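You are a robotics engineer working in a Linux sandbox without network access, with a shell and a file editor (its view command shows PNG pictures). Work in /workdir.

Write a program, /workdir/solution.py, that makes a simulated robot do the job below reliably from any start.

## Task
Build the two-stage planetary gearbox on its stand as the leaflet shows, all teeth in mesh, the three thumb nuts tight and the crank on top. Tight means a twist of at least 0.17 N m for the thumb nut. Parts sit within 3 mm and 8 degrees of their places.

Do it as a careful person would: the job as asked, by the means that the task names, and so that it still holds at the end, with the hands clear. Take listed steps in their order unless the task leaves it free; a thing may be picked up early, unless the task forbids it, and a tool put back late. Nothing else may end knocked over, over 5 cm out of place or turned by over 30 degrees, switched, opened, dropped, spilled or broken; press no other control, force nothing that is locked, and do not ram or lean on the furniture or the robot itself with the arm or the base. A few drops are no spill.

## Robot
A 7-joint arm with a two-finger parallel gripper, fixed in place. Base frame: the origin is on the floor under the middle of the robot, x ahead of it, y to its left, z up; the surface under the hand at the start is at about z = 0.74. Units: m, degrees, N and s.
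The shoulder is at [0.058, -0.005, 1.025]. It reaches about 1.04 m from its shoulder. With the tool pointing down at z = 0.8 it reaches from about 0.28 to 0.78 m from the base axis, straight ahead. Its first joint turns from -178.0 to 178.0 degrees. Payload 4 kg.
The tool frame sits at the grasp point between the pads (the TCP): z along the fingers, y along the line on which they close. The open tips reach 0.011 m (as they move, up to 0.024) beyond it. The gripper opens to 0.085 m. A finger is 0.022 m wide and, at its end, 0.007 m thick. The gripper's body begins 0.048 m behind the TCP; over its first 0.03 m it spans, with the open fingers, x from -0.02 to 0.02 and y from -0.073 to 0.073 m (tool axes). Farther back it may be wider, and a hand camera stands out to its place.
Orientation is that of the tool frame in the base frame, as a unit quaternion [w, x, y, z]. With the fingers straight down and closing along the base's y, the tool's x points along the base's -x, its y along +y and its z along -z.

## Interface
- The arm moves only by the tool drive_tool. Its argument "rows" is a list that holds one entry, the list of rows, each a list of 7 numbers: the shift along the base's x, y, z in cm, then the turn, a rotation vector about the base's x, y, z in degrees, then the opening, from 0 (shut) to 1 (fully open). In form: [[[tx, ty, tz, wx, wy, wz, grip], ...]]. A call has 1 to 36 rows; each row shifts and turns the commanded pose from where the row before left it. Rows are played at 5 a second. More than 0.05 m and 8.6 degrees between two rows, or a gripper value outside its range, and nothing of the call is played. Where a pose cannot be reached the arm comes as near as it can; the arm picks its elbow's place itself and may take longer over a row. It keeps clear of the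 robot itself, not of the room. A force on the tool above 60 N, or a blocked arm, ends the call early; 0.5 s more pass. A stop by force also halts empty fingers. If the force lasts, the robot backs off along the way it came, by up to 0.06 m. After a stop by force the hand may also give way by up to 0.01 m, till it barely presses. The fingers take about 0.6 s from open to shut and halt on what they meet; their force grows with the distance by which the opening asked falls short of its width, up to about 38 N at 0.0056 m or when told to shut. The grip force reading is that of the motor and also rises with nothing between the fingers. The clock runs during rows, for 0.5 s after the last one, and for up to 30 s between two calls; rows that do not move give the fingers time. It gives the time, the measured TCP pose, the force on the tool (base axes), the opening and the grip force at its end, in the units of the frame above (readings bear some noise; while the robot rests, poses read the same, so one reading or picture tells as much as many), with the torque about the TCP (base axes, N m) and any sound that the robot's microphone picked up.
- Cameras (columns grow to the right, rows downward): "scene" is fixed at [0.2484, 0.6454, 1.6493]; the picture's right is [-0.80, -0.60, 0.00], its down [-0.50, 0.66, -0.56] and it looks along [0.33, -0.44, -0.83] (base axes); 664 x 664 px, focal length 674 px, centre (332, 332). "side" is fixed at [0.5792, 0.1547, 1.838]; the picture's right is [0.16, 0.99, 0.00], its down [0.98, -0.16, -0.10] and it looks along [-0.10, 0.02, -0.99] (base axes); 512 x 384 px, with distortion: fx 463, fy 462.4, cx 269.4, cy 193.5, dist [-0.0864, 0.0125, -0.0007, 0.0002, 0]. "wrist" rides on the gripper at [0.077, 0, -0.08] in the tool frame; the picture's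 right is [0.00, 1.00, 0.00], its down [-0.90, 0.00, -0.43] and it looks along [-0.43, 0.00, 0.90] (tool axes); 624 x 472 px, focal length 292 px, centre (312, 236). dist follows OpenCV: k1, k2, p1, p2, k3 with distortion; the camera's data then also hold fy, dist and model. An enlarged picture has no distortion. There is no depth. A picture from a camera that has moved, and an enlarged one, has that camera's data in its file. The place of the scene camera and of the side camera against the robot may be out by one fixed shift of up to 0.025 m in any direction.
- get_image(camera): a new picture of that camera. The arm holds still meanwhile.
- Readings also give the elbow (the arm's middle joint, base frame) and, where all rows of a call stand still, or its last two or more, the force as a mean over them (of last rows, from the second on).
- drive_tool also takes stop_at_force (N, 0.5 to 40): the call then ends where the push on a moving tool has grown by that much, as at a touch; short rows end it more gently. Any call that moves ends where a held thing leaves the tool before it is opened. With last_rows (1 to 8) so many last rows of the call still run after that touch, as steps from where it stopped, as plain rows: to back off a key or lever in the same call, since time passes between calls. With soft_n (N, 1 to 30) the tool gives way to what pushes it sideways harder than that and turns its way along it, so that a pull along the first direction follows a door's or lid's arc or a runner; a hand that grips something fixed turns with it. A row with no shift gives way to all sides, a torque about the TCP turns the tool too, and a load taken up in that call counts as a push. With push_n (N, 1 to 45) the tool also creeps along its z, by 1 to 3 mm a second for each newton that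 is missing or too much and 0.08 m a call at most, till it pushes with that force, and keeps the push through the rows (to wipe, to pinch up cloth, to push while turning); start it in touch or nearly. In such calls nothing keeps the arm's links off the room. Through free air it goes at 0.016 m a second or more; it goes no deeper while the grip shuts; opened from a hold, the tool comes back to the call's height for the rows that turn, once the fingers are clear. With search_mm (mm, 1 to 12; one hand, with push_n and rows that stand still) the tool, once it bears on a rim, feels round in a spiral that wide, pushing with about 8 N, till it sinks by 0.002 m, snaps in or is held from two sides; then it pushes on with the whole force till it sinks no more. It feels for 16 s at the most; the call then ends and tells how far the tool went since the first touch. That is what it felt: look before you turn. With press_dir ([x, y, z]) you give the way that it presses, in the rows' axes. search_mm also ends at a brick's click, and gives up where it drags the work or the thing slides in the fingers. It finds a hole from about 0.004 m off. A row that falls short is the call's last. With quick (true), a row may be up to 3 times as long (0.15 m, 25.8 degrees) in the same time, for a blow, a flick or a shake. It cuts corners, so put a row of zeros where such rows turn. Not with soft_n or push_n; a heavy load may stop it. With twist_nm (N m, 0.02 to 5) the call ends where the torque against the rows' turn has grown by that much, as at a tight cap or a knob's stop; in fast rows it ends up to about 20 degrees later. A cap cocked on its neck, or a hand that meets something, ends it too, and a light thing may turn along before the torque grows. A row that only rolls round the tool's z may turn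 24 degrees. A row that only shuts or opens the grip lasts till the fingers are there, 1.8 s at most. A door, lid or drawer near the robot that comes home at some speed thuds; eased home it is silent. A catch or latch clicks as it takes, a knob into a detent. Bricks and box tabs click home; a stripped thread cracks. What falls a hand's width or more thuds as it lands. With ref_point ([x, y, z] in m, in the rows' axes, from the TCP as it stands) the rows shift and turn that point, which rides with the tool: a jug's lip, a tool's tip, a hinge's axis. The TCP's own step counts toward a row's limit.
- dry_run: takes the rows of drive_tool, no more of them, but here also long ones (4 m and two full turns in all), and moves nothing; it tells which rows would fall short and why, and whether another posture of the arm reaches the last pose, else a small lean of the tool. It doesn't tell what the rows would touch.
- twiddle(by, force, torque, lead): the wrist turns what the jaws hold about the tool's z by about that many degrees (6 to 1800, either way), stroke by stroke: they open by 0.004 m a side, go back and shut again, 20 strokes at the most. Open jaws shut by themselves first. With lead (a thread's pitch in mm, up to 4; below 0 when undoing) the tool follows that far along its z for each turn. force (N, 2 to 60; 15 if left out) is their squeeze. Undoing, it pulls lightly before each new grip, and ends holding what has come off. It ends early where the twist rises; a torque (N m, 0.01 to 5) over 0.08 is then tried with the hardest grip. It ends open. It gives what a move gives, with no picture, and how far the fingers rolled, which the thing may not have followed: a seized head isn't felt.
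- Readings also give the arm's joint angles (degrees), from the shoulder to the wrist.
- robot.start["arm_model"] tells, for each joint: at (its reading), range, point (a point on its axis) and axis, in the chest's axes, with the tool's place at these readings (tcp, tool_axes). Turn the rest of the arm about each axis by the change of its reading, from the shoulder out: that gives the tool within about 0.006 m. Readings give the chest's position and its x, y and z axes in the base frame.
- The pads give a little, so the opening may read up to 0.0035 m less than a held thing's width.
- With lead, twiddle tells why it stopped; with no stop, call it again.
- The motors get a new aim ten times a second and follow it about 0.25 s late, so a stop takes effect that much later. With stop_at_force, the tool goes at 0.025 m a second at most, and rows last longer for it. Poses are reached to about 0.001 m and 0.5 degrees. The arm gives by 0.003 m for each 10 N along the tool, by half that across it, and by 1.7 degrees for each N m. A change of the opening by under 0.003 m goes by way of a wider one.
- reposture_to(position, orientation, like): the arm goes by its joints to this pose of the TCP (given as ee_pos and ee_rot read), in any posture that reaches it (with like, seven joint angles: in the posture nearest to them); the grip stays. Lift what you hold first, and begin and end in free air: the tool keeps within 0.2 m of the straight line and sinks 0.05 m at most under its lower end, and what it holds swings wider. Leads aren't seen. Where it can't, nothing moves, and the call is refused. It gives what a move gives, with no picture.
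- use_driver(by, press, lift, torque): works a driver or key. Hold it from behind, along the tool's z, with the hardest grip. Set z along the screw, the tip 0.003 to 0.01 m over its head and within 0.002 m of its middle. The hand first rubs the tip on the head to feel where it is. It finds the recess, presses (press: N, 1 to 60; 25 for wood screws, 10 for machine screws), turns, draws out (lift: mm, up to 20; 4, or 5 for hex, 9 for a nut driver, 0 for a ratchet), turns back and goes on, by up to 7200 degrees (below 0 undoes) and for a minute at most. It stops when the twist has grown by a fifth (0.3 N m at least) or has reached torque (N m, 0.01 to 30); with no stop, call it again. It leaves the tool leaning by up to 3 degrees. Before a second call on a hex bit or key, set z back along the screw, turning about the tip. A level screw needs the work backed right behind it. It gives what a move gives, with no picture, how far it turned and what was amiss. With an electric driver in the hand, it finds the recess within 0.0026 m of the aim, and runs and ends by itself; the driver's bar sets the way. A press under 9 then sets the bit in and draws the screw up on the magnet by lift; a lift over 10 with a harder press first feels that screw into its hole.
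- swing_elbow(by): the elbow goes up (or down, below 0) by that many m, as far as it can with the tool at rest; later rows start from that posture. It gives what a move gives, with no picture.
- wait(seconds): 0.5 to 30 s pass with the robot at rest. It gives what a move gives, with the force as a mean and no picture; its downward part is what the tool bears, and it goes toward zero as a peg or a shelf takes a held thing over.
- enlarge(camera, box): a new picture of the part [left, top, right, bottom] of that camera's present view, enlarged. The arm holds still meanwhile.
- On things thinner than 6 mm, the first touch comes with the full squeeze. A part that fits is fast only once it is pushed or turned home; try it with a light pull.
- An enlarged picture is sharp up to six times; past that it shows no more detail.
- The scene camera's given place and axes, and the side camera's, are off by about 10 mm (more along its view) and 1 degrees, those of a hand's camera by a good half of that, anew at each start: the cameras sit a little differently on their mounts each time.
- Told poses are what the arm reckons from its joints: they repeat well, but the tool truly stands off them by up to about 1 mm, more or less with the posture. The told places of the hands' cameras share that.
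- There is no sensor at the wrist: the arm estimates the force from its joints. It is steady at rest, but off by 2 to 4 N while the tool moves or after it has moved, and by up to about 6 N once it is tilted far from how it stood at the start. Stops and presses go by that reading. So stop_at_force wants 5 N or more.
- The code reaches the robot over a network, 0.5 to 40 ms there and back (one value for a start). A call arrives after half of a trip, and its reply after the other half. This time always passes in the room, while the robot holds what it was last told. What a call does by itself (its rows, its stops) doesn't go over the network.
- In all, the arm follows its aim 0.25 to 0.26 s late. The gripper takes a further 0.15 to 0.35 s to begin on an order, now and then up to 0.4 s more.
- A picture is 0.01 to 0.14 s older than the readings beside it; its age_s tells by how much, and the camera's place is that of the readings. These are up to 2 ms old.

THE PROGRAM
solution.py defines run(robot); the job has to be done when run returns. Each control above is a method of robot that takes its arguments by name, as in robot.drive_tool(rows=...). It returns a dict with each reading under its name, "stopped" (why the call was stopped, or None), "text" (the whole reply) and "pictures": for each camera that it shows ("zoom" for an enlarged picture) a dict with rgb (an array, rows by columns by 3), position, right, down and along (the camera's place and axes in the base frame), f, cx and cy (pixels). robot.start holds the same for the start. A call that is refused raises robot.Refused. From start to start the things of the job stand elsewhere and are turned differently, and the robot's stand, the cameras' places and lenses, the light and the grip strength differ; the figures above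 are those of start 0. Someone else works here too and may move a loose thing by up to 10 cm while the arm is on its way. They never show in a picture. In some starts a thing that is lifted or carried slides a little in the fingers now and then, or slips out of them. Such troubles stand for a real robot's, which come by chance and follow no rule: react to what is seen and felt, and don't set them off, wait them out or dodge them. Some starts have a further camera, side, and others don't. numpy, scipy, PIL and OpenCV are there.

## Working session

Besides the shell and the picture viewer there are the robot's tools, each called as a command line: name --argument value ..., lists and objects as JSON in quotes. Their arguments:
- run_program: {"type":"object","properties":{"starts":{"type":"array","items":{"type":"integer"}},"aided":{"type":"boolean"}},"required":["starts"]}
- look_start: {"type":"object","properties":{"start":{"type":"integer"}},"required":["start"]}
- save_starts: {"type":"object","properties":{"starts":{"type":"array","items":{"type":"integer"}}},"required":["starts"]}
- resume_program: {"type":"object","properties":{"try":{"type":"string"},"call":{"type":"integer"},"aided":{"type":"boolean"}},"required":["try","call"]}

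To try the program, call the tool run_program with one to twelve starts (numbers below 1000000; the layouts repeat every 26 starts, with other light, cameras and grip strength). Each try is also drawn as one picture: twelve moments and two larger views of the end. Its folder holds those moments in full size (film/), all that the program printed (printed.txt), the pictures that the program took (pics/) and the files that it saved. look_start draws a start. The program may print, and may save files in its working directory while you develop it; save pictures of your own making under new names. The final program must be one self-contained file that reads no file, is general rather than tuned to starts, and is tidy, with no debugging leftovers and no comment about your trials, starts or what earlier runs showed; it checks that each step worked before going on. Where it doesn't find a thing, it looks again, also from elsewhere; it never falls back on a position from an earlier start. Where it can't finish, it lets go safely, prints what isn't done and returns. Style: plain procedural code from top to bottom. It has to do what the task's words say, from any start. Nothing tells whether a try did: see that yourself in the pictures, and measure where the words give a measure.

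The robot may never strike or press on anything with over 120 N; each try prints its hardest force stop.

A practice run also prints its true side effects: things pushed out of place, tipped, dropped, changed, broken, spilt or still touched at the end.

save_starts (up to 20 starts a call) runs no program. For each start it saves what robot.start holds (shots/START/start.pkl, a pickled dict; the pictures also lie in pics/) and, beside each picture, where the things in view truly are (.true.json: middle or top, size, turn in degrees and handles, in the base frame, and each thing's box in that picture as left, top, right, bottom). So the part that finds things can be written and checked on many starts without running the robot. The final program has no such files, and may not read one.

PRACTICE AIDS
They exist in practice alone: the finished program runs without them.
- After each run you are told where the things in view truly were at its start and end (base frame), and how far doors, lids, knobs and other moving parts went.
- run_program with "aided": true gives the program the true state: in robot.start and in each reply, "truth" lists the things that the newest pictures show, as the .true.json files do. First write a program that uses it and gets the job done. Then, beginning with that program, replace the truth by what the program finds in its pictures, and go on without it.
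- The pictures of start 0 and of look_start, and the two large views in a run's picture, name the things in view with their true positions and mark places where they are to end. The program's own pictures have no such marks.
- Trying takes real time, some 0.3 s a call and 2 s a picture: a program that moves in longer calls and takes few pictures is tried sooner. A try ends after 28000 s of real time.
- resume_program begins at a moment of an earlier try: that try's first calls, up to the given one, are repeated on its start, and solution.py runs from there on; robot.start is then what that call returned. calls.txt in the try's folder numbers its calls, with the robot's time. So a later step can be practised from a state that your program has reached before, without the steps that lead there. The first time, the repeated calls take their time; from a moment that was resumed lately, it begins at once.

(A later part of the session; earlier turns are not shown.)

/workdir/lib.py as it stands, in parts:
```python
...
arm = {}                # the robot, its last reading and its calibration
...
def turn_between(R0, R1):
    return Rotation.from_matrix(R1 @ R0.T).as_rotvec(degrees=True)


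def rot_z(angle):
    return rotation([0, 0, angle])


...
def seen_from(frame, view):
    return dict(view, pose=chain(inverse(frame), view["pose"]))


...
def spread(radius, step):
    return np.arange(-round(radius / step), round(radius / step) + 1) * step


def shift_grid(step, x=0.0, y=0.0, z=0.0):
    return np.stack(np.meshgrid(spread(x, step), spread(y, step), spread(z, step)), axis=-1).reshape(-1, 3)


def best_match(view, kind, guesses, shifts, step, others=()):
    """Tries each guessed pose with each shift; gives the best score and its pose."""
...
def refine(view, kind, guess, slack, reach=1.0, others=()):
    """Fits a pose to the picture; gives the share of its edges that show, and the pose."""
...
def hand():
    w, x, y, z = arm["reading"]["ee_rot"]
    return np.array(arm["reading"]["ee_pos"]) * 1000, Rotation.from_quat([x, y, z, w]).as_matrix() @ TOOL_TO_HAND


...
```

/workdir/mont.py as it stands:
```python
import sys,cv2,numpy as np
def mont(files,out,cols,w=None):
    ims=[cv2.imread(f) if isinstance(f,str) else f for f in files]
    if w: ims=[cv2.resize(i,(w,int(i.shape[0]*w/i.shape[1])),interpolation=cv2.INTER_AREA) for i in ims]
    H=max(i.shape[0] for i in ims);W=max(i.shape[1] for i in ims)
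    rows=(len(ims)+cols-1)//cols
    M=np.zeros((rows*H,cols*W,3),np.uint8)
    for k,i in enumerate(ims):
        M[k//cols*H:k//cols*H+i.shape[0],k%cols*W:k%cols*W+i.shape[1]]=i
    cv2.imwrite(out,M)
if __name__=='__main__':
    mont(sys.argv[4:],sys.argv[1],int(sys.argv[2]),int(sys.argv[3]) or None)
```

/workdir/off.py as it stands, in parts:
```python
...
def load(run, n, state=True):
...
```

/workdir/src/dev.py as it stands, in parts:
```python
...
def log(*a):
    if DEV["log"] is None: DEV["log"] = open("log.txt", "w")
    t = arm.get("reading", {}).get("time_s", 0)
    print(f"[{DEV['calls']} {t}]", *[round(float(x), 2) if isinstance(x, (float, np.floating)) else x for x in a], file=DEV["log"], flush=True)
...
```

View /workdir/tmp/m.png

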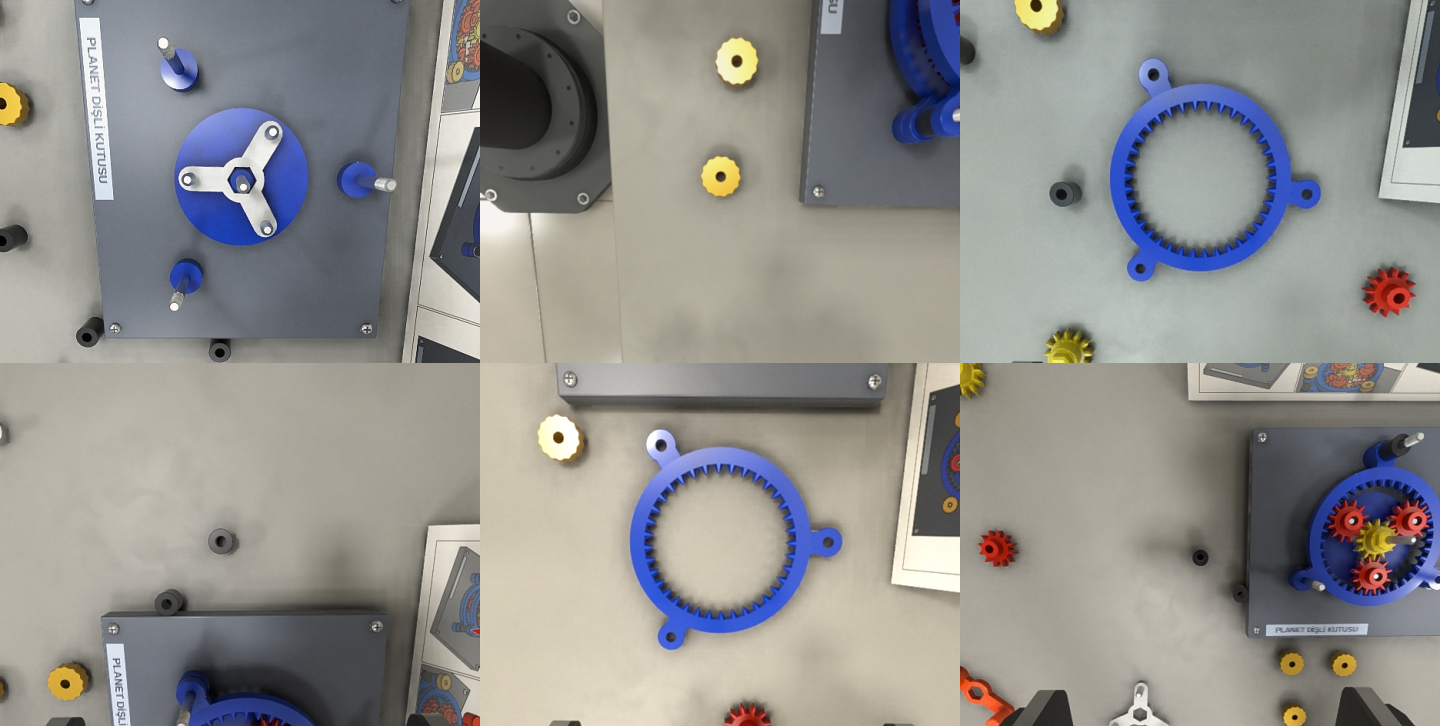

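```bash
cd /workdir; F='fit spot\|fit cal\|fit base\|stand off\|fit built\|travel'; grep -v "$F" runs/012_start7/log.txt | awk '/PICK nut/{f=1} f' | cut -c1-210 | head -48; echo ...; tail -5 runs/012_start7/log.txt | cut -c1-200
```

```text
[333 537.2] PICK nut [-186.83   49.81  -23.03] tilt 0 gap 34.5 room 34.69 cost 0.89
[335 540.2]   fit close nut 0.84 [428.85 319.55 739.22] yaw 6.53 lean [-0.  0.]
[335 540.2]    moved [ 0.05 -1.56  0.05] level -0.07
[337 543.6]    at grip [ 0.36  0.23 -0.42] [0.11 0.02 0.04]
[338 545.1]    gripped 25.2 [-1.2, 1.0, 1.0]
[339 547.0] PLACE nut room 6.98 roll -23.73 heading 0.04
[341 549.3]    ! drive_tool {} out of reach, approached as far as the arm can: row 9 (row 9: joint 7 at its end (1 is at the shoulder); short by 0.021 m and 2.0 degrees) [0.6492, 0.2767, 0.9161] [-1.1, 0.7, 0.3
[342 552.2]    ! drive_tool {} out of reach, approached as far as the arm can: row 1 (row 1: joint 7 at its end (1 is at the shoulder); short by 0.01 m and 1.0 degrees) [0.6513, 0.2769, 0.9135] [-1.5, 0.8, -0.3
[343 552.9]    ! drive_tool {} out of reach, approached as far as the arm can: row 2 (row 2: joint 7 at its end (1 is at the shoulder); short by 0.011 m and 1.0 degrees) [0.6526, 0.2776, 0.9092] [-1.6, 1.4, 0.5
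[344 553.8]    free 0.9 [ 0.36 -1.19 -0.12] [-1.49  0.1  -0.18]
[344 553.8]   fit held nut 0.89 [  0.05  -1.04 -28.42] yaw -15.77 lean [-0.77  0.08]
[344 553.8]    in hand [ 0.42 -1.04 -0.04] [-0.65  0.05 -0.73]
[345 553.8]    ! drive_tool {} out of reach, approached as far as the arm can: row 2 (row 2: joint 7 at its end (1 is at the shoulder); short by 0.008 m and 1.0 degrees) [0.6551, 0.2774, 0.902] [-0.5, 0.8, 0.8]
[345 555.3]    above [-28.55   7.36  64.72] [-0.77 -0.06  3.03] phase 0.0 [-0.5, 0.8, 0.8]
[346 555.3]    ! drive_tool {'stop_at_force': 6} out of reach, approached as far as the arm can: row 7 (row 7: joint 7 at its end (1 is at the shoulder); short by 0.003 m and 1.0 degrees) [0.6592, 0.2775, 0.891
[348 564.9]    ! drive_tool {'stop_at_force': 6} out of reach, approached as far as the arm can: row 1 (row 1: joint 7 at its end (1 is at the shoulder); short by 0.011 m and 2.0 degrees) [0.6673, 0.2795, 0.861
[348 565.6]    down [-16.35   9.46  24.02] [-1.11 -0.41  3.03] [-1.0, 0.6, -0.3] [-0.04, -0.36, -0.13]
[349 565.6]    ! drive_tool {} out of reach, approached as far as the arm can: row 1 (row 1: joint 7 at its end (1 is at the shoulder); short by 0.005 m and 1.0 degrees) [0.668, 0.2786, 0.8629] [-0.7, 0.4, 0.1]
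[350 566.3]    free 0.91 [ 0.01 -0.17  0.43] [-0.98  0.4   0.47]
[350 566.3]   fit held nut 0.91 [ -0.25  -1.11 -28.36] yaw -15.64 lean [-1.07  0.48]
[350 566.3]    in hand [-0.3  -0.07  0.06] [-0.31  0.41  0.12]
[351 566.3]    ! drive_tool {} out of reach, approached as far as the arm can: row 1 (row 1: joint 7 at its end (1 is at the shoulder); short by 0.003 m and 1.0 degrees) [0.6692, 0.2784, 0.8613] [-0.6, 0.0, 0.0
[351 567.8]    above [-13.98   7.76  23.67] [-1.09 -0.01  3.15] phase 0.0 [-0.6, 0.0, 0.0]
[352 567.8]    ! drive_tool {'stop_at_force': 6} out of reach, approached as far as the arm can: row 6 (row 6: joint 7 at its end (1 is at the shoulder); short by 0.004 m and 1.0 degrees) [0.6711, 0.2783, 0.856
[353 574.0]    down [-8.98  7.16  9.27] [-0.51 -0.35  2.58] [-1.8, 1.7, 3.3] [-0.13, -0.18, -0.1]
[354 574.0]    ! drive_tool {} out of reach, approached as far as the arm can: row 1 (row 1: joint 7 at its end (1 is at the shoulder); short by 0.006 m and 1.0 degrees) [0.6743, 0.2778, 0.8468] [-1.3, 1.1, 3.1
[355 574.7]    free 0.94 [0.48 0.13 0.45] [-0.35 -0.34  0.33]
[355 574.7]   fit held nut 0.95 [ -0.18  -0.96 -28.34] yaw -15.5 lean [-1.18  0.47]
[355 574.7]    in hand [0.07 0.15 0.03] [-0.11 -0.01  0.14]
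[356 576.7]    above [-4.42  6.81 12.12] [0.68 0.66 0.28] phase 9.0 [-7.1, 7.7, -2.1]
[357 576.7]    ! drive_tool {'stop_at_force': 6} stopped in row 6: the force on the tool changed by as much as was asked; the commanded pose now lies on the row's line, as far along as the tool got [0.6822, 0.2
[357 578.4]    down [-2.22  7.31 12.72] [0.83 0.2  0.62] [-0.7, 0.4, 0.0] [0.14, -0.04, -0.07]
[359 579.9]    free 0.93 [-3.46  0.28  0.55] [ 1.64 18.92 -4.86]
[359 579.9]   fit held nut 0.93 [ -3.64  -0.67 -27.78] yaw -20.2 lean [ 1.28 19.4 ]
[359 579.9]    in hand [-3.46  0.28  0.55] [ 1.64 18.92 -4.86]
[362 583.4] set aside at [  75.  -165.   -22.9]
[364 587.2]    free 0.92 [ 0.06 -0.19 -0.22] [ 0.2  -0.25 -1.21]
[364 587.2]   fit held nut 0.92 [ -3.51  -0.87 -27.89] yaw -21.32 lean [ 1.81 19.19]
[364 587.2]    in hand [ 0.13 -0.2  -0.11] [ 0.15 -0.17 -1.15]
[368 593.6] PICK nut [-154.69  -59.99  -23.03] tilt 0 gap 34.5 room 26.18 cost 0.36
[372 597.6]   fit close nut 0.83 [462.49 210.64 739.66] yaw -6.96 lean [ 0. -0.]
[372 597.6]    moved [ 2.47 -0.4   0.49] level 0.37
[374 601.1]    at grip [ 0.06  0.36 -0.06] [ 0.18  0.27 -0.08]
[375 602.6]    gripped 24.8 [0.6, 0.4, 0.9]
[376 604.5] PLACE nut room 7.0 roll -23.75 heading -0.08
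[378 606.0]    ! drive_tool {} out of reach, approached as far as the arm can: row 8 (row 8: joint 7 at its end (1 is at the shoulder); short by 0.004 m and 0.0 degrees) [0.6665, 0.2646, 0.8772] [-1.1, 0.3, -0.
[379 608.2]    ! drive_tool {} out of reach, approached as far as the arm can: row 1 (row 1: joint 7 at its end (1 is at the shoulder); short by 0.017 m and 2.0 degrees) [0.6662, 0.2651, 0.877] [-1.0, 0.4, -0.4
[380 609.1]    free 0.96 [ 0.02 -0.71  0.22] [-1.32  0.46 -0.13]
...
[505 989.7]   fit base stand 0.97 [615.67 270.42 761.98] yaw -0.33 lean [-0.01 -0.  ]
[505 989.7]    stand off [ 0.46  0.68 -0.22]
[505 989.7]   fit built nut 0.93 [683.36 269.69 810.17] yaw -25.62 lean [ 0.05 -0.04]
[505 989.7] SEATED nut 0.93 [0.15 0.52 0.38] lean 0.07
[506 989.7]    ! drive_tool {} out of reach, approached as far as the arm can: row 31 (row 31: joint 7 at its end (1 is at the shoulder); short by 0.001 m and 7.0 degrees) [0.6824, 0.2719, 0.838] [-0.
```

```bash
cd /workdir; F='fit spot\|fit cal\|fit base\|stand off\|fit built\|travel'; grep -v "$F" runs/012_start11/log.txt | tail -32 | cut -c1-230
```

```text
[379 620.9]    at grip [ 0.14 -0.24 -0.07] [-0.33 -0.15 -0.24]
[380 622.4]    gripped 24.8 [0.1, -0.9, 1.1]
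[381 624.3] PLACE nut room 6.97 roll -27.87 heading -0.24
[385 629.0]    free 0.9 [-0.28  1.32  0.62] [ 1.78  0.35 -0.94]
[385 629.0]   fit held nut 0.88 [ -0.86   1.12 -28.65] yaw -15.29 lean [0.8 0.4]
[385 629.0]    in hand [-0.67  1.12  0.09] [ 0.44  0.33 -0.53]
[386 631.3]    above [-0.77 -0.36 16.46] [ 0.23 -0.05 -0.25] phase 0.0 [-0.1, -1.3, 2.3]
[388 634.1]    down [-0.37  0.14  6.46] [ 0.11 -0.05  0.21] [-1.2, 0.7, 2.1] [0.09, -0.19, 0.13]
[389 634.1]    ! twiddle {'by': 1800, 'lead': 1.0, 'torque': 0.38} fingers rolled: 880.0 | strokes: 6 [0.5826, 0.2704, 0.843] [0.0, -1.3, -1.0] 0.04
[390 696.5] SEATED nut 0.92 [0.13 0.11 4.68] lean 0.05
[393 708.3]    ! twiddle {'by': 1800, 'lead': 1.0, 'torque': 0.38} fingers rolled: 1030.0 | strokes: 6 [0.5825, 0.2699, 0.8403] [0.1, -0.9, -0.5] 0.04
[394 773.7] SEATED nut 0.94 [0.18 0.28 1.33] lean 0.17
[396 775.2]    ! twiddle {'by': 1800, 'lead': 1.0, 'torque': 0.38} fingers rolled: 424.0 | strokes: 7 | stopped: the twist at the wrist rose to the torque asked for [0.5823, 0.2705, 0.8405] [-1.0, -1.9, -0.3] 0.04
[397 839.8] SEATED nut 0.86 [0.07 0.41 1.18] lean 0.04
[399 843.0] CHECKPOINT nut real 1331 cpu 87
[399 843.0] PICK nut [-114.15   64.9   -23.32] tilt 0 gap 34.5 room 8.35 cost 1.83
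[402 846.6]   fit close nut 0.88 [399.96 335.34 739.85] yaw 4.73 lean [ 0. -0.]
[402 846.6]    moved [-0.36 -0.33  0.46] level 0.04
[404 850.1]    at grip [-0.   -0.45 -0.16] [-0.11 -0.    0.08]
[405 851.6]    gripped 24.4 [0.6, 0.5, 1.4]
[406 853.5] PLACE nut room 7.12 roll -98.06 heading -59.92
[410 858.2]    free 0.93 [-0.59  0.38  0.48] [ 0.13 -0.13 -0.47]
[410 858.2]   fit held nut 0.94 [ -0.9    0.4  -28.55] yaw -0.48 lean [0.2  0.09]
[410 858.2]    in hand [-0.9  0.4  0.1] [ 0.08  0.09 -0.39]
[411 860.3]    above [-0.16  0.05 16.29] [-0.07  0.15 -0.18] phase 0.0 [-0.6, 0.0, 1.9]
[413 863.1]    down [-0.16  0.75  6.89] [-0.18 -0.05  0.13] [-1.6, 0.9, 4.2] [-0.14, -0.29, 0.14]
[414 863.1]    ! twiddle {'by': 1800, 'lead': 1.0, 'torque': 0.38} fingers rolled: 820.0 | strokes: 6 [0.4807, 0.329, 0.844] [-0.9, -0.5, 0.7] 0.04
[415 923.7] SEATED nut 0.9 [0.24 0.26 4.52] lean 0.06
[418 935.7]    ! twiddle {'by': 1800, 'lead': 1.0, 'torque': 0.38} fingers rolled: 1030.0 | strokes: 6 [0.481, 0.3291, 0.8412] [-2.3, -1.6, -0.3] 0.04
[419 1000.8] SEATED nut 0.92 [-0.22  0.1   1.99] lean 0.16
[421 1002.4]    ! twiddle {'by': 1800, 'lead': 1.0, 'torque': 0.38} fingers rolled: 470.0 | strokes: 6 | stopped: the grip shut on nothing [0.4624, 0.3456, 0.8314] [-1.6, -0.4, -2.6] 0.0
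[422 1076.0] SEATED nut 0.0 [-0.22  0.1   9.  ] lean 0.0
```

```bash
cd /workdir; grep '^\(33[0-9]\|34[0-3]\) ' runs/012_start7/trace.txt | awk '{print $1,$2,$3,$4,$5,$6,$(NF-7),$(NF-6),$(NF-5),$(NF-4),$(NF-3),$(NF-2),$(NF-1),$NF}'; grep '^\[3\(39\|4[0-2]\)' runs/012_start7/log.txt | grep travel; grep '^\(41[0-9]\|42[0-3]\) ' runs/012_start11/trace.txt | cut -c1-220; grep -c 'out of reach' runs/012_start*/log.txt; python3 - <<'E'
import pickle
d=pickle.load(open('/workdir/shots/7/start.pkl','rb'))
print(d['arm_model']['range'])
E
python3 mont.py tmp/m.png 2 0 runs/012_start11/f0419*built* runs/012_start11/f0422*built*
```

```text
330 drive_tool 534.1 [0.6152, 0.2704, 0.8464] 0.014 [54.8, 75.8, 91.3, 64.2, 102.6, -96.9, -170.0]
331 drive_tool 535.6 [0.6153, 0.2703, 0.8455] 0.0202 [54.8, 75.8, 91.3, 64.2, 102.6, -96.8, -170.0]
332 drive_tool 537.2 [0.6157, 0.271, 0.8904] 0.0202 [53.8, 72.0, 92.1, 60.6, 105.2, -100.1, -171.8]
334 drive_tool 540.2 [0.4289, 0.321, 0.8286] 0.0353 [82.5, 74.4, 94.3, 96.9, 105.9, -92.2, -143.2]
336 drive_tool 541.9 [0.429, 0.3197, 0.7846] 0.0353 [82.2, 78.3, 91.1, 98.8, 101.7, -89.3, -141.9]
337 drive_tool 543.6 [0.4291, 0.3199, 0.7676] 0.0353 [82.1, 79.5, 89.5, 99.2, 100.2, -88.0, -141.7]
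338 drive_tool 545.1 [0.4291, 0.3198, 0.7675] 0.0252 [82.1, 79.5, 89.5, 99.2, 100.2, -88.0, -141.7]
339 drive_tool 547.0 [0.4287, 0.3197, 0.8279] 0.0252 [82.5, 74.0, 93.7, 97.1, 106.3, -91.7, -143.1]
340 drive_tool 549.3 [0.4289, 0.3196, 0.9168] 0.0252 [82.2, 66.6, 99.5, 90.6, 113.9, -98.7, -146.4]
341 drive_tool 552.2 [0.6492, 0.2767, 0.9161] 0.0252 [46.2, 76.4, 106.5, 46.4, 88.8, -111.1, -175.3]
342 drive_tool 552.9 [0.6513, 0.2769, 0.9135] 0.0252 [46.0, 76.6, 106.2, 45.9, 88.7, -110.9, -175.6]
343 drive_tool 553.8 [0.6526, 0.2776, 0.9092] 0.0252 [45.9, 76.9, 106.0, 45.8, 88.5, -110.5, -175.2]
[339 547.0] travel 3 room 23.0 wanted 18
411 drive_tool 860.3 [0.4804, 0.329, 0.855] [0.003, 0.867, -0.498, -0.001] [-0.6, 0.0, 1.9] [0.02, -0.03, 0.13] 0.0244 [46.8, 41.4, 15.3, 83.7, -12.0, 56.8, -88.4]
412 drive_tool 861.8 [0.4808, 0.3297, 0.8476] [0.003, 0.867, -0.498, -0.001] [-1.4, -1.4, 1.7] [0.13, -0.26, 0.14] 0.0244 [46.8, 42.0, 15.1, 84.1, -12.2, 55.8, -88.2]
413 drive_tool 863.1 [0.4804, 0.3297, 0.8456] [0.003, 0.869, -0.496, 0.001] [-1.6, 0.9, 4.2] [-0.14, -0.29, 0.14] 0.0244 [46.9, 42.1, 15.1, 84.4, -12.0, 55.3, -88.1]
414 twiddle 923.7 [0.4807, 0.329, 0.844] [-0.005, -0.176, 0.984, 0.003] [-0.9, -0.5, 0.7] [0.16, -0.2, -0.02] 0.0373 [60.5, 46.7, 41.1, 85.1, -33.7, 61.3, -171.4]
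416 drive_tool 932.2 [0.4803, 0.3295, 0.8437] [0.0, 0.634, 0.773, -0.002] [-1.5, -0.3, 2.4] [0.16, -0.25, 0.06] 0.0373 [23.2, 45.0, -26.1, 83.4, 21.8, 56.9, 46.6]
417 drive_tool 935.7 [0.4805, 0.329, 0.8437] [-0.001, -0.175, 0.985, 0.0] [-0.8, -0.5, 1.8] [0.1, -0.16, 0.11] 0.0373 [12.0, 52.2, -49.5, 83.2, 41.9, 64.2, 131.1]
418 twiddle 1000.8 [0.481, 0.3291, 0.8412] [-0.003, -0.574, 0.819, 0.005] [-2.3, -1.6, -0.3] [0.31, -0.43, -0.09] 0.0373 [54.5, 44.3, 29.5, 85.0, -24.8, 57.6, -128.3]
420 drive_tool 1002.4 [0.4808, 0.33, 0.841] [0.001, -0.574, 0.819, -0.002] [-0.7, -1.3, 0.2] [0.25, -0.23, -0.02] 0.0373 [55.3, 44.3, 30.0, 85.4, -24.4, 56.8, -128.9]
421 twiddle 1076.0 [0.4624, 0.3456, 0.8314] [-0.008, 0.561, 0.828, 0.002] [-1.6, -0.4, -2.6] [0.08, -0.36, -0.05] 0.0 [59.3, 45.4, 33.5, 86.8, -29.2, 56.6, 94.5]
423 drive_tool 1078.0 [0.4621, 0.3451, 0.8762] [-0.007, 0.561, 0.828, 0.003] [-0.7, 0.5, 0.2] [0.02, -0.18, -0.22] 0.0 [59.7, 41.7, 34.4, 84.3, -26.2, 62.1, 92.1]
runs/012_start10/log.txt:0
runs/012_start11/log.txt:0
runs/012_start12/log.txt:0
runs/012_start27/log.txt:0
runs/012_start28/log.txt:0
runs/012_start30/log.txt:0
runs/012_start33/log.txt:0
runs/012_start34/log.txt:0
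runs/012_start6/log.txt:0
runs/012_start7/log.txt:49
runs/012_start8/log.txt:0
runs/012_start9/log.txt:0
[[-175.0, 175.0], [-126.0, 126.0], [-175.0, 175.0], [2.0, 145.0], [-175.0, 175.0], [-117.0, 117.0], [-175.0, 175.0]]
```

View /workdir/tmp/m.png

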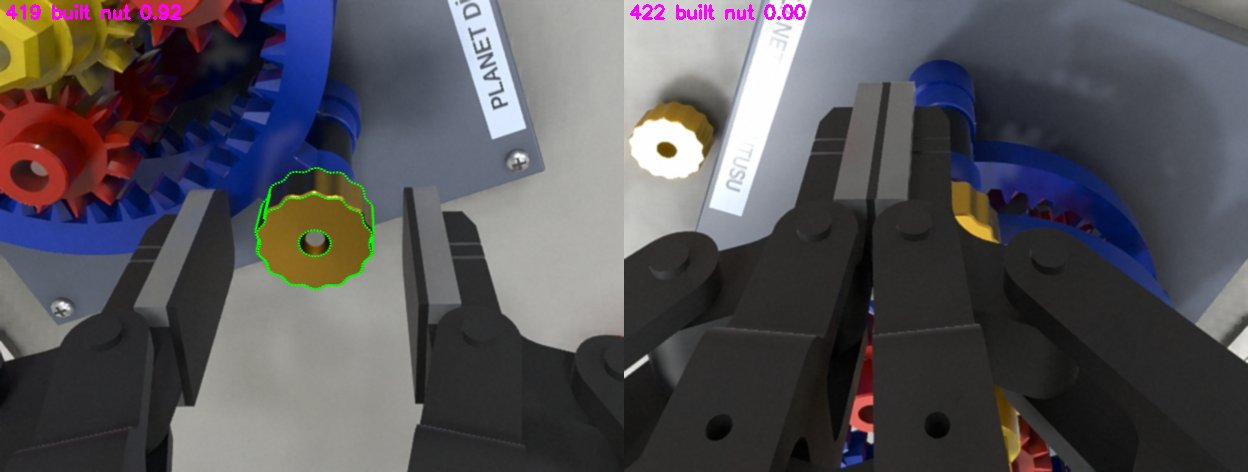

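```bash
cd /workdir; python3 - <<'E'
import re,glob,numpy as np
for s in (6,7,8,10,11,12,27,33):
    J=[]
    for l in open(f'runs/012_start{s}/trace.txt'):
        g=re.findall(r'\[([^\]]*)\]',l); J.append([int(l.split()[0])]+[float(x) for x in g[0].split(',')]+[float(x) for x in g[-1].split(',')])
    J=np.array(J)
    print(s,'max|j3|',np.abs(J[:,6]).max(),'j6 range',J[:,9].min(),J[:,9].max(),'j5',np.abs(J[:,8]).max(),'j7',J[:,10].min(),J[:,10].max())
    if s==7:
        k=np.argmax(J[:,9]<0)
        np.set_printoptions(suppress=True,linewidth=200,precision=2)
        print(J[k-8:k+12])
E
```

```text
6 max|j3| 65.2 j6 range 6.4 88.6 j5 48.4 j7 -173.5 146.6
7 max|j3| 108.4 j6 range -111.1 103.0 j5 134.4 j7 -175.9 120.5
[[ 274.      0.58    0.27    0.84   12.9    52.4   -29.6    70.9    26.1    62.7   -30.5 ]
 [ 275.      0.58    0.27    0.88   12.1    49.6   -31.9    68.     25.7    68.5   -29.8 ]
 [ 277.      0.74    0.56    0.81   51.6    71.      7.5    49.8    56.6    26.8   -82.8 ]
 [ 279.      0.77    0.57    0.78   47.9    78.4     2.9    36.7    53.6    30.3   -74.2 ]
 [ 280.      0.78    0.57    0.77   46.8    81.8     0.8    30.4    52.2    32.2   -70.1 ]
 [ 281.      0.78    0.57    0.78   46.9    82.1     0.8    29.6    51.9    33.    -70.  ]
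 [ 282.      0.78    0.57    0.84   46.4    76.6    -1.3    31.2    50.     35.9   -65.4 ]
 [ 283.      0.52    0.43    0.98   37.2    44.9   -22.7    55.8    24.6    76.5   -58.  ]
 [ 285.      0.56    0.43    0.8    91.6    73.9    68.2   109.1    41.9   -30.3  -105.3 ]
 [ 287.      0.56    0.43    0.78   91.4    77.2    67.3   108.7    38.    -31.2  -104.4 ]
 [ 288.      0.56    0.43    0.77   91.5    78.2    67.1   108.5    36.9   -31.3  -104.1 ]
 [ 289.      0.56    0.43    0.77   91.1    77.7    66.7   108.2    37.7   -30.9  -104.3 ]
 [ 290.      0.56    0.43    0.83   91.4    68.3    67.8   109.1    47.5   -27.5  -105.8 ]
 [ 291.      0.57    0.43    0.84   60.7    75.8    83.2    45.2   105.4   -95.4  -175.9 ]
 [ 293.      0.57    0.44    0.81   61.8    80.9    90.9    47.4    96.2   -96.9  -175.5 ]
 [ 294.      0.57    0.44    0.79   62.4    82.3    89.6    48.8    96.1   -94.7  -175.3 ]
 [ 295.      0.57    0.44    0.79   62.4    82.3    89.6    48.8    96.1   -94.7  -175.3 ]
 [ 296.      0.57    0.44    0.79   62.4    82.3    89.6    48.8    96.1   -94.7  -175.3 ]
 [ 297.      0.57    0.44    0.8    62.6    84.4    97.7    48.9    89.2   -99.3  -175.4 ]
 [ 298.      0.56    0.44    0.81   63.7    83.6    98.2    50.6    89.9   -99.4  -175.2 ]]
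8 max|j3| 56.5 j6 range 6.0 91.8 j5 47.1 j7 -176.2 132.9
10 max|j3| 106.7 j6 range 11.6 105.1 j5 79.6 j7 -176.5 161.8
11 max|j3| 93.8 j6 range 8.2 96.5 j5 137.2 j7 -171.4 145.8
12 max|j3| 57.9 j6 range 9.4 90.0 j5 42.9 j7 -175.5 142.8
27 max|j3| 55.9 j6 range 3.6 88.5 j5 54.2 j7 -163.4 150.6
33 max|j3| 50.4 j6 range -23.1 97.7 j5 39.6 j7 -166.6 154.4
```

```bash
cd /workdir; python3 - <<'E'
import re,glob,numpy as np,collections
D=collections.defaultdict(list)
num=lambda s:[float(x) for x in re.findall(r'-?\d+\.?\d*',s)]
for f in glob.glob('runs/01[12]_start*/log.txt'):
    lev=None
    for l in open(f):
        if 'fit close' in l: kind=l.split()[4]; sc=float(l.split()[5])
        elif ' level ' in l: lev=float(l.split()[-1])
        elif '   free ' in l and lev is not None:
            g=re.findall(r'\[([^\]]*)\]',l); D[kind].append([lev]+num(g[1])+[sc]); lev=None
for k,v in D.items():
    v=np.array(v); v=v[np.abs(v[:,3])<5]
    print(k,len(v),'level mean/sd',v[:,0].mean().round(2),v[:,0].std().round(2),'free dx,dy,dz mean',v[:,1:4].mean(0).round(2),'sd',v[:,1:4].std(0).round(2),'dz+level sd',(v[:,0]+v[:,3]).std().round(2),'score',np.percentile(v[:,4],[0,10,50]))
E
grep -c 'set aside' runs/012_start*/log.txt | tr '\n' ' '; grep -h 'stop_at_force' runs/012_start{6,8,10,11,12,27,33}/log.txt | cut -c1-60
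```

```text
carrier 32 level mean/sd 0.24 0.43 free dx,dy,dz mean [-0.21 -0.26 -0.04] sd [0.81 0.87 0.71] dz+level sd 0.61 score [0.9   0.921 0.95 ]
ring 25 level mean/sd 0.53 0.31 free dx,dy,dz mean [ 0.03 -0.33 -0.17] sd [0.47 0.86 0.45] dz+level sd 0.36 score [0.89  0.904 0.93 ]
planet 108 level mean/sd -0.14 0.61 free dx,dy,dz mean [ 0.02 -0.19  0.09] sd [0.92 0.88 0.84] dz+level sd 0.64 score [0.75 0.86 0.9 ]
sun 35 level mean/sd 0.02 0.67 free dx,dy,dz mean [-0.23 -0.26 -0.31] sd [0.6  0.88 0.7 ] dz+level sd 0.68 score [0.8   0.874 0.92 ]
spacer 38 level mean/sd 0.53 0.64 free dx,dy,dz mean [-0.21 -0.37 -0.34] sd [0.87 0.8  0.72] dz+level sd 0.58 score [0.66  0.7   0.795]
nut 39 level mean/sd 0.45 0.39 free dx,dy,dz mean [-0.25 -0.27  0.04] sd [0.96 0.89 0.49] dz+level sd 0.49 score [0.72  0.818 0.9  ]
crank 8 level mean/sd 0.43 0.54 free dx,dy,dz mean [ 0.64 -0.25  0.25] sd [1.25 0.88 0.51] dz+level sd 0.16 score [0.85  0.857 0.9  ]
runs/012_start10/log.txt:5 runs/012_start11/log.txt:5 runs/012_start12/log.txt:2 runs/012_start27/log.txt:9 runs/012_start28/log.txt:0 runs/012_start30/log.txt:1 runs/012_start33/log.txt:5 runs/012_start34/log.txt:0 runs/012_start6/log.txt:2 runs/012_start7/log.txt:7 runs/012_start8/log.txt:6 runs/012_start9/log.txt:0 [371 931.8]    ! drive_tool {'stop_at_force': 6} stopped in 
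[303 497.2]    ! drive_tool {'stop_at_force': 12} stopped in
[308 504.1]    ! drive_tool {'stop_at_force': 12} stopped in
[313 511.1]    ! drive_tool {'stop_at_force': 12} stopped in
[216 362.5]    ! drive_tool {'stop_at_force': 12} stopped in
[373 1001.0]    ! drive_tool {'stop_at_force': 6} stopped in
[117 208.2]    ! drive_tool {'stop_at_force': 6} stopped in 
[131 229.0]    ! drive_tool {'stop_at_force': 12} stopped in
[154 263.7]    ! drive_tool {'stop_at_force': 12} stopped in
[177 298.1]    ! drive_tool {'stop_at_force': 12} stopped in
```

```bash
cd /workdir; grep -h 'PICK' runs/012_start27/log.txt | awk '{print $1,$4,"tilt",$(NF-6)}' | tr '\n' ';'; echo; for s in 10 11 12 27 33 8; do echo $s; grep -B2 -A4 'stop_at_force.: 12' runs/012_start$s/log.txt | grep 'above\|down\|in hand' | cut -c1-140; grep -B8 'stop_at_force.: 12' runs/012_start$s/log.txt | grep 'fit held' | cut -c1-100; done
```

```text
[34 carrier tilt 0;[50 ring tilt 0;[68 planet tilt 0;[87 planet tilt 0;[119 planet tilt 0;[142 planet tilt 0;[165 planet tilt 0;[188 planet tilt 0;[203 planet tilt 0;[224 planet tilt 0;[241 sun tilt 0;[256 spacer tilt 0;[274 spacer tilt 0;[289 spacer tilt 0;[304 carrier tilt 0;[323 carrier tilt 0;[339 ring tilt 0;[357 planet tilt 15;[373 planet tilt 0;[388 planet tilt 15;[402 planet tilt 0;[419 planet tilt 15;[433 planet tilt 0;[450 sun tilt 0;[464 nut tilt 0;[486 nut tilt 0;
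10
11
[214 361.0]    above [-0.59 -0.35 45.78] [ 0.12 -0.08  0.11] phase 0.0 [-1.2, -0.8, 2.2]
[216 364.6]    down [ 0.21  0.25 27.18] [ 0.12 -0.08  0.11] [-1.9, -0.4, -0.6] [0.08, -0.25, -0.05]
[218 366.3]    in hand [-0.23 -0.03  0.07] [ 0.01 -0.03  0.04]
[213 359.1]   fit held spacer 0.88 [  0.35   0.76 -30.31] yaw -74.94 lean [0.02 0.36]
12
27
[129 227.4]    above [ 0.29  0.07 18.79] [-0.06 -0.14  0.09] phase -5.48 [-0.6, -1.7, 0.9]
[131 230.5]    down [ 1.29  1.57 16.09] [ 0.41 -0.1   0.09] [-0.9, -1.0, 1.6] [0.31, -0.21, -0.02]
[133 232.0]    in hand [-4.1   0.85 -0.35] [ 1.83 11.55  2.12]
[152 262.1]    above [-0.03  0.18 19.03] [0.24 0.11 0.32] phase -5.48 [-0.8, -1.6, -1.2]
[154 265.2]    down [ 0.67  1.98 16.23] [ 0.36 -0.22 -0.15] [0.0, -0.1, 0.6] [0.07, 0.03, 0.08]
[156 266.8]    in hand [-2.92  0.25 -0.52] [ 0.79 10.16  3.57]
[175 296.4]    above [-0.14 -0.57 19.31] [0.11 0.03 0.06] phase -5.48 [-0.3, -1.6, -0.3]
[177 299.8]    down [ 4.06  1.13 14.21] [ 0.52 -0.8  -0.05] [-0.8, -1.0, -0.7] [0.29, 0.02, -0.04]
[179 301.4]    in hand [-1.92 -0.45  0.53] [-0.52  7.92  5.72]
[128 225.5]   fit held planet 0.88 [  0.67  -1.07 -36.69] yaw -14.37 lean [ 0.22 -0.08]
[151 260.1]   fit held planet 0.89 [  0.65  -0.68 -36.08] yaw -14.36 lean [ 0.36 -0.11]
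[174 294.4]   fit held planet 0.91 [ -0.49  -0.84 -36.48] yaw -14.15 lean [-0.01 -0.01]
33
8
[301 495.7]    above [-0.    0.81 19.13] [-0.17 -0.16 -0.03] phase 0.77 [-1.0, 0.0, 3.1]
[303 498.8]    down [0.4  0.51 9.83] [-0.06 -0.16  0.09] [-1.0, 3.5, 3.0] [-0.55, -0.48, 0.1]
[305 500.3]    in hand [-2.88  0.41 -2.63] [0.44 0.35 2.  ]
[306 502.6]    above [-0.08 -0.14 19.23] [-0.24  0.22 -0.3 ] phase 5.92 [-0.7, 0.7, 2.0]
[308 505.7]    down [-0.98 -0.24  7.63] [0.23 0.01 0.04] [0.0, 1.1, 2.1] [0.01, 0.07, 0.05]
[310 507.2]    in hand [ 1.76 -0.3   2.78] [-0.06  0.62  2.69]
[311 509.6]    above [ 0.56  0.24 18.6 ] [-0.2   0.31  0.13] phase 13.56 [0.5, -0.1, 0.8]
[313 512.5]    down [ 0.56  0.44 10.1 ] [-0.07  0.09  0.13] [-1.0, 1.2, 3.3] [-0.24, -0.24, 0.03]
[315 514.0]    in hand [ 0.68 -1.39  0.08] [-3.74 -0.35  4.75]
[300 493.4]   fit held planet 0.61 [  0.28  -0.14 -36.92] yaw -15.02 lean [0.17 0.19]
[305 500.3]   fit held planet 0.53 [ -2.59   0.26 -39.55] yaw -13.02 lean [0.59 0.55]
[310 507.2]   fit held planet 0.65 [ -0.84  -0.04 -36.77] yaw -10.34 lean [0.49 1.2 ]
```

```bash
cd /workdir; grep '^\[\(8[4-9]\|9[0-9]\|1[01][0-9]\|12[0-9]\) ' runs/012_start27/log.txt | grep -v 'fit spot\|travel\|fit base\|stand off\|at grip\|gripped' | cut -c1-150 | head -40; ls runs/012_start8/f030[05]*; python3 mont.py tmp/m.png 3 480 runs/012_start27/f0128*follow* runs/012_start27/f0174*follow* runs/012_start8/f0300*held* runs/012_start8/f0305*held* runs/012_start11/f0213*held* runs/012_start11/f0218*held*
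```

```text
[84 160.3]    down [1.01 0.67 0.59] [ 0.01 -0.21 -0.13] [1.3, -1.0, 0.2] [0.22, 0.29, 0.08]
[87 163.8]   fit built planet 0.8 [413.86 406.15 770.1 ] yaw 90.57 lean [-0.11  0.03]
[87 163.8] SEATED planet 0.8 [ 0.79 -0.42  0.03] lean 0.11
[87 163.8]   fit follow carrier 0.93 [421.23 377.06 762.72] yaw -15.21 lean [-0.06 -0.02]
[87 163.8]    turned 0.04 -0.74
[87 163.8] CHECKPOINT planet real 298 cpu 36
[87 163.8] PICK planet [ -13.98 -346.65  -22.84] tilt 0 gap 25 room 41.95 cost 1.35
[91 170.2]   fit close planet 0.88 [657.34 123.67 739.46] yaw 12.08 lean [-0. -0.]
[91 170.2]    moved [-1.31 -0.51 -0.27] level -0.21
[95 177.3] PLACE planet room 2.85 roll -0.77 heading -0.01
[100 184.3]    free 0.59 [-0.44 -0.83  0.13] [0.21 0.56 0.17]
[100 184.3]   fit held planet 0.59 [ -0.23  -0.86 -36.92] yaw -14.74 lean [0.1  0.21]
[100 184.3]    in hand [-0.43 -0.86  0.01] [0.1  0.21 0.25]
[100 184.3]   fit follow carrier 0.94 [421.22 377.14 762.79] yaw -15.18 lean [-0.09 -0.02]
[101 186.2]    above [ 0.24  0.19 19.7 ] [-0.05 -0.14 -0.03] phase 1.42 [-0.4, -1.0, 0.3]
[103 189.5]    down [0.24 1.89 5.7 ] [ 0.11  0.05 -0.03] [-0.7, -0.5, 7.8] [0.04, 0.14, 0.02]
[105 191.1]    free 0.49 [-1.88  0.96  1.31] [2.11 9.38 0.1 ]
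[105 191.1]   fit held planet 0.49 [ -2.11   0.1  -35.62] yaw -14.65 lean [2.2  9.59]
[105 191.1]    in hand [-1.88  0.96  1.31] [2.11 9.38 0.1 ]
[105 191.1]   fit follow carrier 0.92 [420.99 376.47 762.82] yaw -11.73 lean [-0.08  0.06]
[106 192.9]    above [ 0.26 -0.09 19.38] [-0.42  0.22  0.44] phase -5.48 [1.0, -0.9, -0.8]
[108 196.2]    down [0.06 1.01 5.68] [0.09 0.16 0.08] [-2.0, -1.5, 8.7] [0.32, 0.0, 0.0]
[110 197.8]    free 0.53 [-2.77  0.78  0.71] [ 1.91 10.35  1.69]
[110 197.8]   fit held planet 0.53 [ -3.    -0.08 -36.21] yaw -13.06 lean [ 1.85 10.59]
[110 197.8]    in hand [-2.77  0.78  0.71] [ 1.91 10.35  1.69]
[113 202.3] set aside at [-165.    45.   -22.9]
[115 206.7]    free 0.86 [ 0.46 -0.68  0.26] [-0.8  -1.5   6.12]
[115 206.7]   fit held planet 0.41 [ -3.06   0.19 -36.22] yaw -10.44 lean [ 1.27 10.69]
[115 206.7]    in hand [-0.06  0.26 -0.01] [-0.09  0.03  2.63]
[117 208.2]    ! drive_tool {'stop_at_force': 6} stopped in row 5: the force on the tool changed by as much as was asked; the commanded pose now lies 
[119 213.4] PICK planet [-165.    45.   -22.9] tilt 0 gap 25 room 31.37 cost 0.17
[121 215.0]   fit close planet 0.87 [273.9  290.67 739.84] yaw 46.59 lean [ 0. -0.]
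[121 215.0]    moved [ 0.54 -0.08  0.17] level 0.17
[125 221.9] PLACE planet room 2.44 roll -0.86 heading -0.09
[128 225.5]    free 0.89 [ 0.2  -1.1  -0.23] [-0.25 -0.08  0.59]
[128 225.5]   fit held planet 0.88 [  0.67  -1.07 -36.69] yaw -14.37 lean [ 0.22 -0.08]
[128 225.5]    in hand [ 0.34 -1.07 -0.03] [-0.13 -0.    0.53]
[128 225.5]   fit follow carrier 0.31 [419.97 374.95 762.82] yaw -16.41 lean [-0.09  0.02]
[129 227.4]    above [ 0.29  0.07 18.79] [-0.06 -0.14  0.09] phase -5.48 [-0.6, -1.7, 0.9]
runs/012_start8/f0300_132_held_planet.jpg
runs/012_start8/f0300_133_base_stand.jpg
runs/012_start8/f0300_134_follow_carrier.jpg
runs/012_start8/f0305_135_held_planet.jpg
runs/012_start8/f0305_136_base_stand.jpg
runs/012_start8/f0305_137_follow_carrier.jpg
```

View /workdir/tmp/m.png

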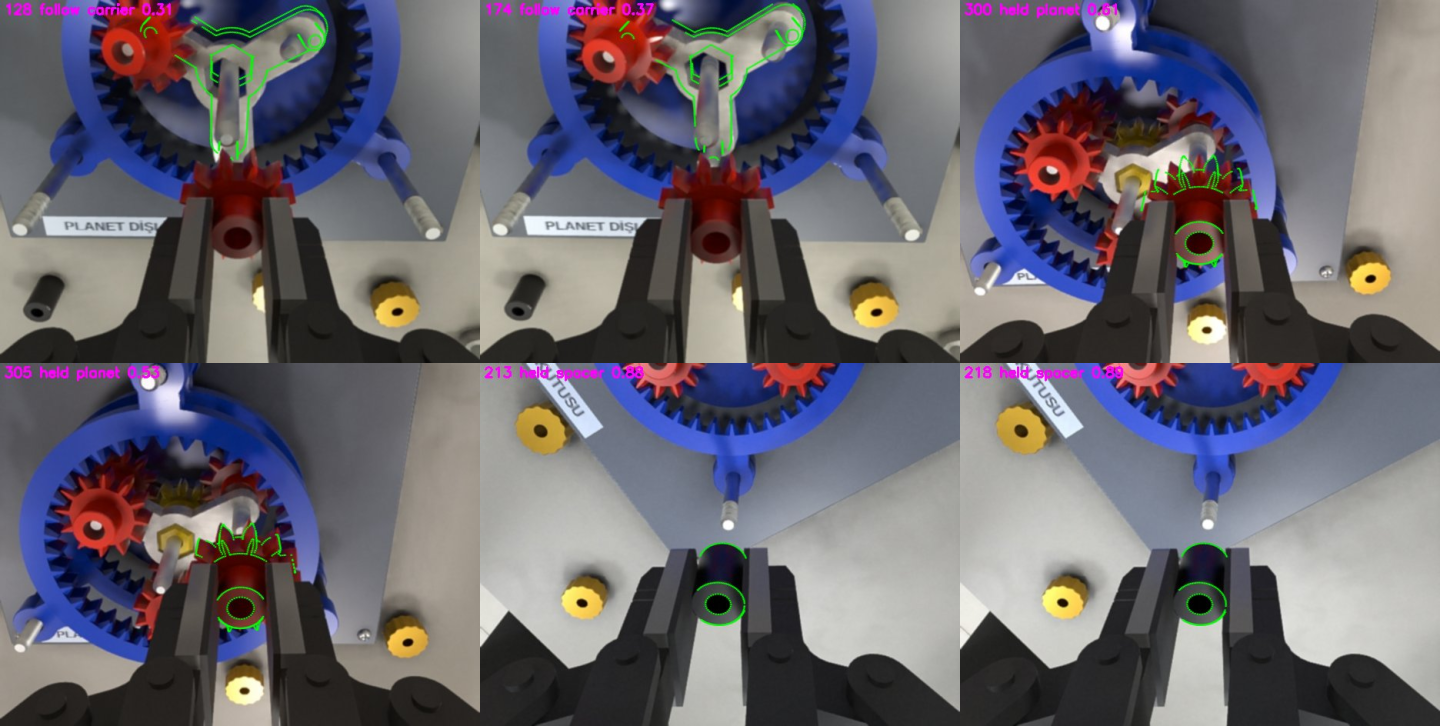

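```bash
cd /workdir; export OMP_NUM_THREADS=1 OPENBLAS_NUM_THREADS=1; grep -h 'fit held planet 0.[3-7]' runs/01[12]_start*/log.txt | wc -l;  grep -h 'fit held planet' runs/01[12]_start*/log.txt | wc -l; cat > t7.py <<'E'
from off import *
import re
for f in sorted(glob.glob('runs/01[12]_start*/log.txt')):
    run=f[:-8]; close=None
    for l in open(f):
        if 'fit close planet' in l: close=l
        if 'fit held planet' in l and close:
            n=int(l.split()[0][1:]); sc=float(l.split()[5])
            if sc<0.8:
                v=seen_from(hand() if load(run,n) else 0,load(run,n)); b=arm['held']['pose']
                g=best_match(v,'planet',[(b[0],b[1]@rot_z(a)) for a in spread(15,3)],shift_grid(0.4,3,1.6),0.4)[1]
                s,seen=refine(v,'planet',g,(5,2,5,2,5,5),1.2)
                print(run,close.split()[0],close.split()[5],n,sc,'->',round(s,2),seen[0]-b[0],turn_between(b[1],seen[1]))
            close=None
E
python3 t7.py; python3 mont.py tmp/m.png 2 0 runs/012_start27/f0091*close* runs/012_start27/f0100*held*
```

```text
25
124
runs/011_start0 [240 0.86 246 0.76 -> 0.8 [-0.44  0.73 -0.39] [0.88 0.07 0.84]
runs/011_start0 [267 0.84 274 0.77 -> 0.79 [-0.5   0.76  0.04] [-0.25  0.16  0.06]
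runs/011_start0 [297 0.89 304 0.66 -> 0.76 [ 0.03  0.85 -0.69] [-0.65  0.17 -2.05]
runs/011_start2 [72 0.89 81 0.61 -> 0.88 [-0.57 -0.89  0.38] [-0.01  0.7   8.18]
runs/012_start10 [260 0.93 268 0.76 -> 0.81 [ 0.29 -0.97  0.95] [-0.45 -0.24  0.99]
runs/012_start10 [291 0.86 299 0.56 -> 0.78 [-0.69 -1.4  -1.5 ] [0.79 0.05 2.71]
runs/012_start11 [319 0.9 327 0.71 -> 0.83 [0.43 0.93 1.18] [-0.11 -0.04 -0.71]
runs/012_start27 [91 0.88 100 0.59 -> 0.92 [ 0.18 -0.95  0.64] [-0.17 -0.01  9.21]
runs/012_start27 [361 0.92 369 0.78 -> 0.79 [ 0.2  -0.9   0.34] [-0.29 -0.1   0.02]
runs/012_start27 [390 0.89 398 0.75 -> 0.77 [-0.53 -1.58  0.07] [-1.1  -0.05 -0.61]
runs/012_start33 [277 0.94 285 0.64 -> 0.88 [-0.35  0.02 -0.05] [-2.27 -0.1  -5.03]
runs/012_start33 [308 0.89 316 0.59 -> 0.85 [-0.09 -0.81 -0.58] [-3.56  0.02 -3.15]
runs/012_start6 [224 0.95 233 0.77 -> 0.86 [0.14 0.74 1.1 ] [-0.67  0.36  0.74]
runs/012_start7 [216 0.93 224 0.79 -> 0.78 [-0.22 -0.99  0.02] [ 0.06  0.13 -0.92]
runs/012_start7 [247 0.91 255 0.51 -> 0.77 [ 0.59 -1.02 -0.15] [-1.1   0.52 -2.43]
runs/012_start7 [278 0.9 286 0.49 -> 0.76 [-0.41 -0.91 -1.16] [-1.65  0.62 -1.87]
runs/012_start8 [291 0.9 300 0.61 -> 0.91 [-0.   -0.34 -0.07] [ -0.71   0.71 -15.35]
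```

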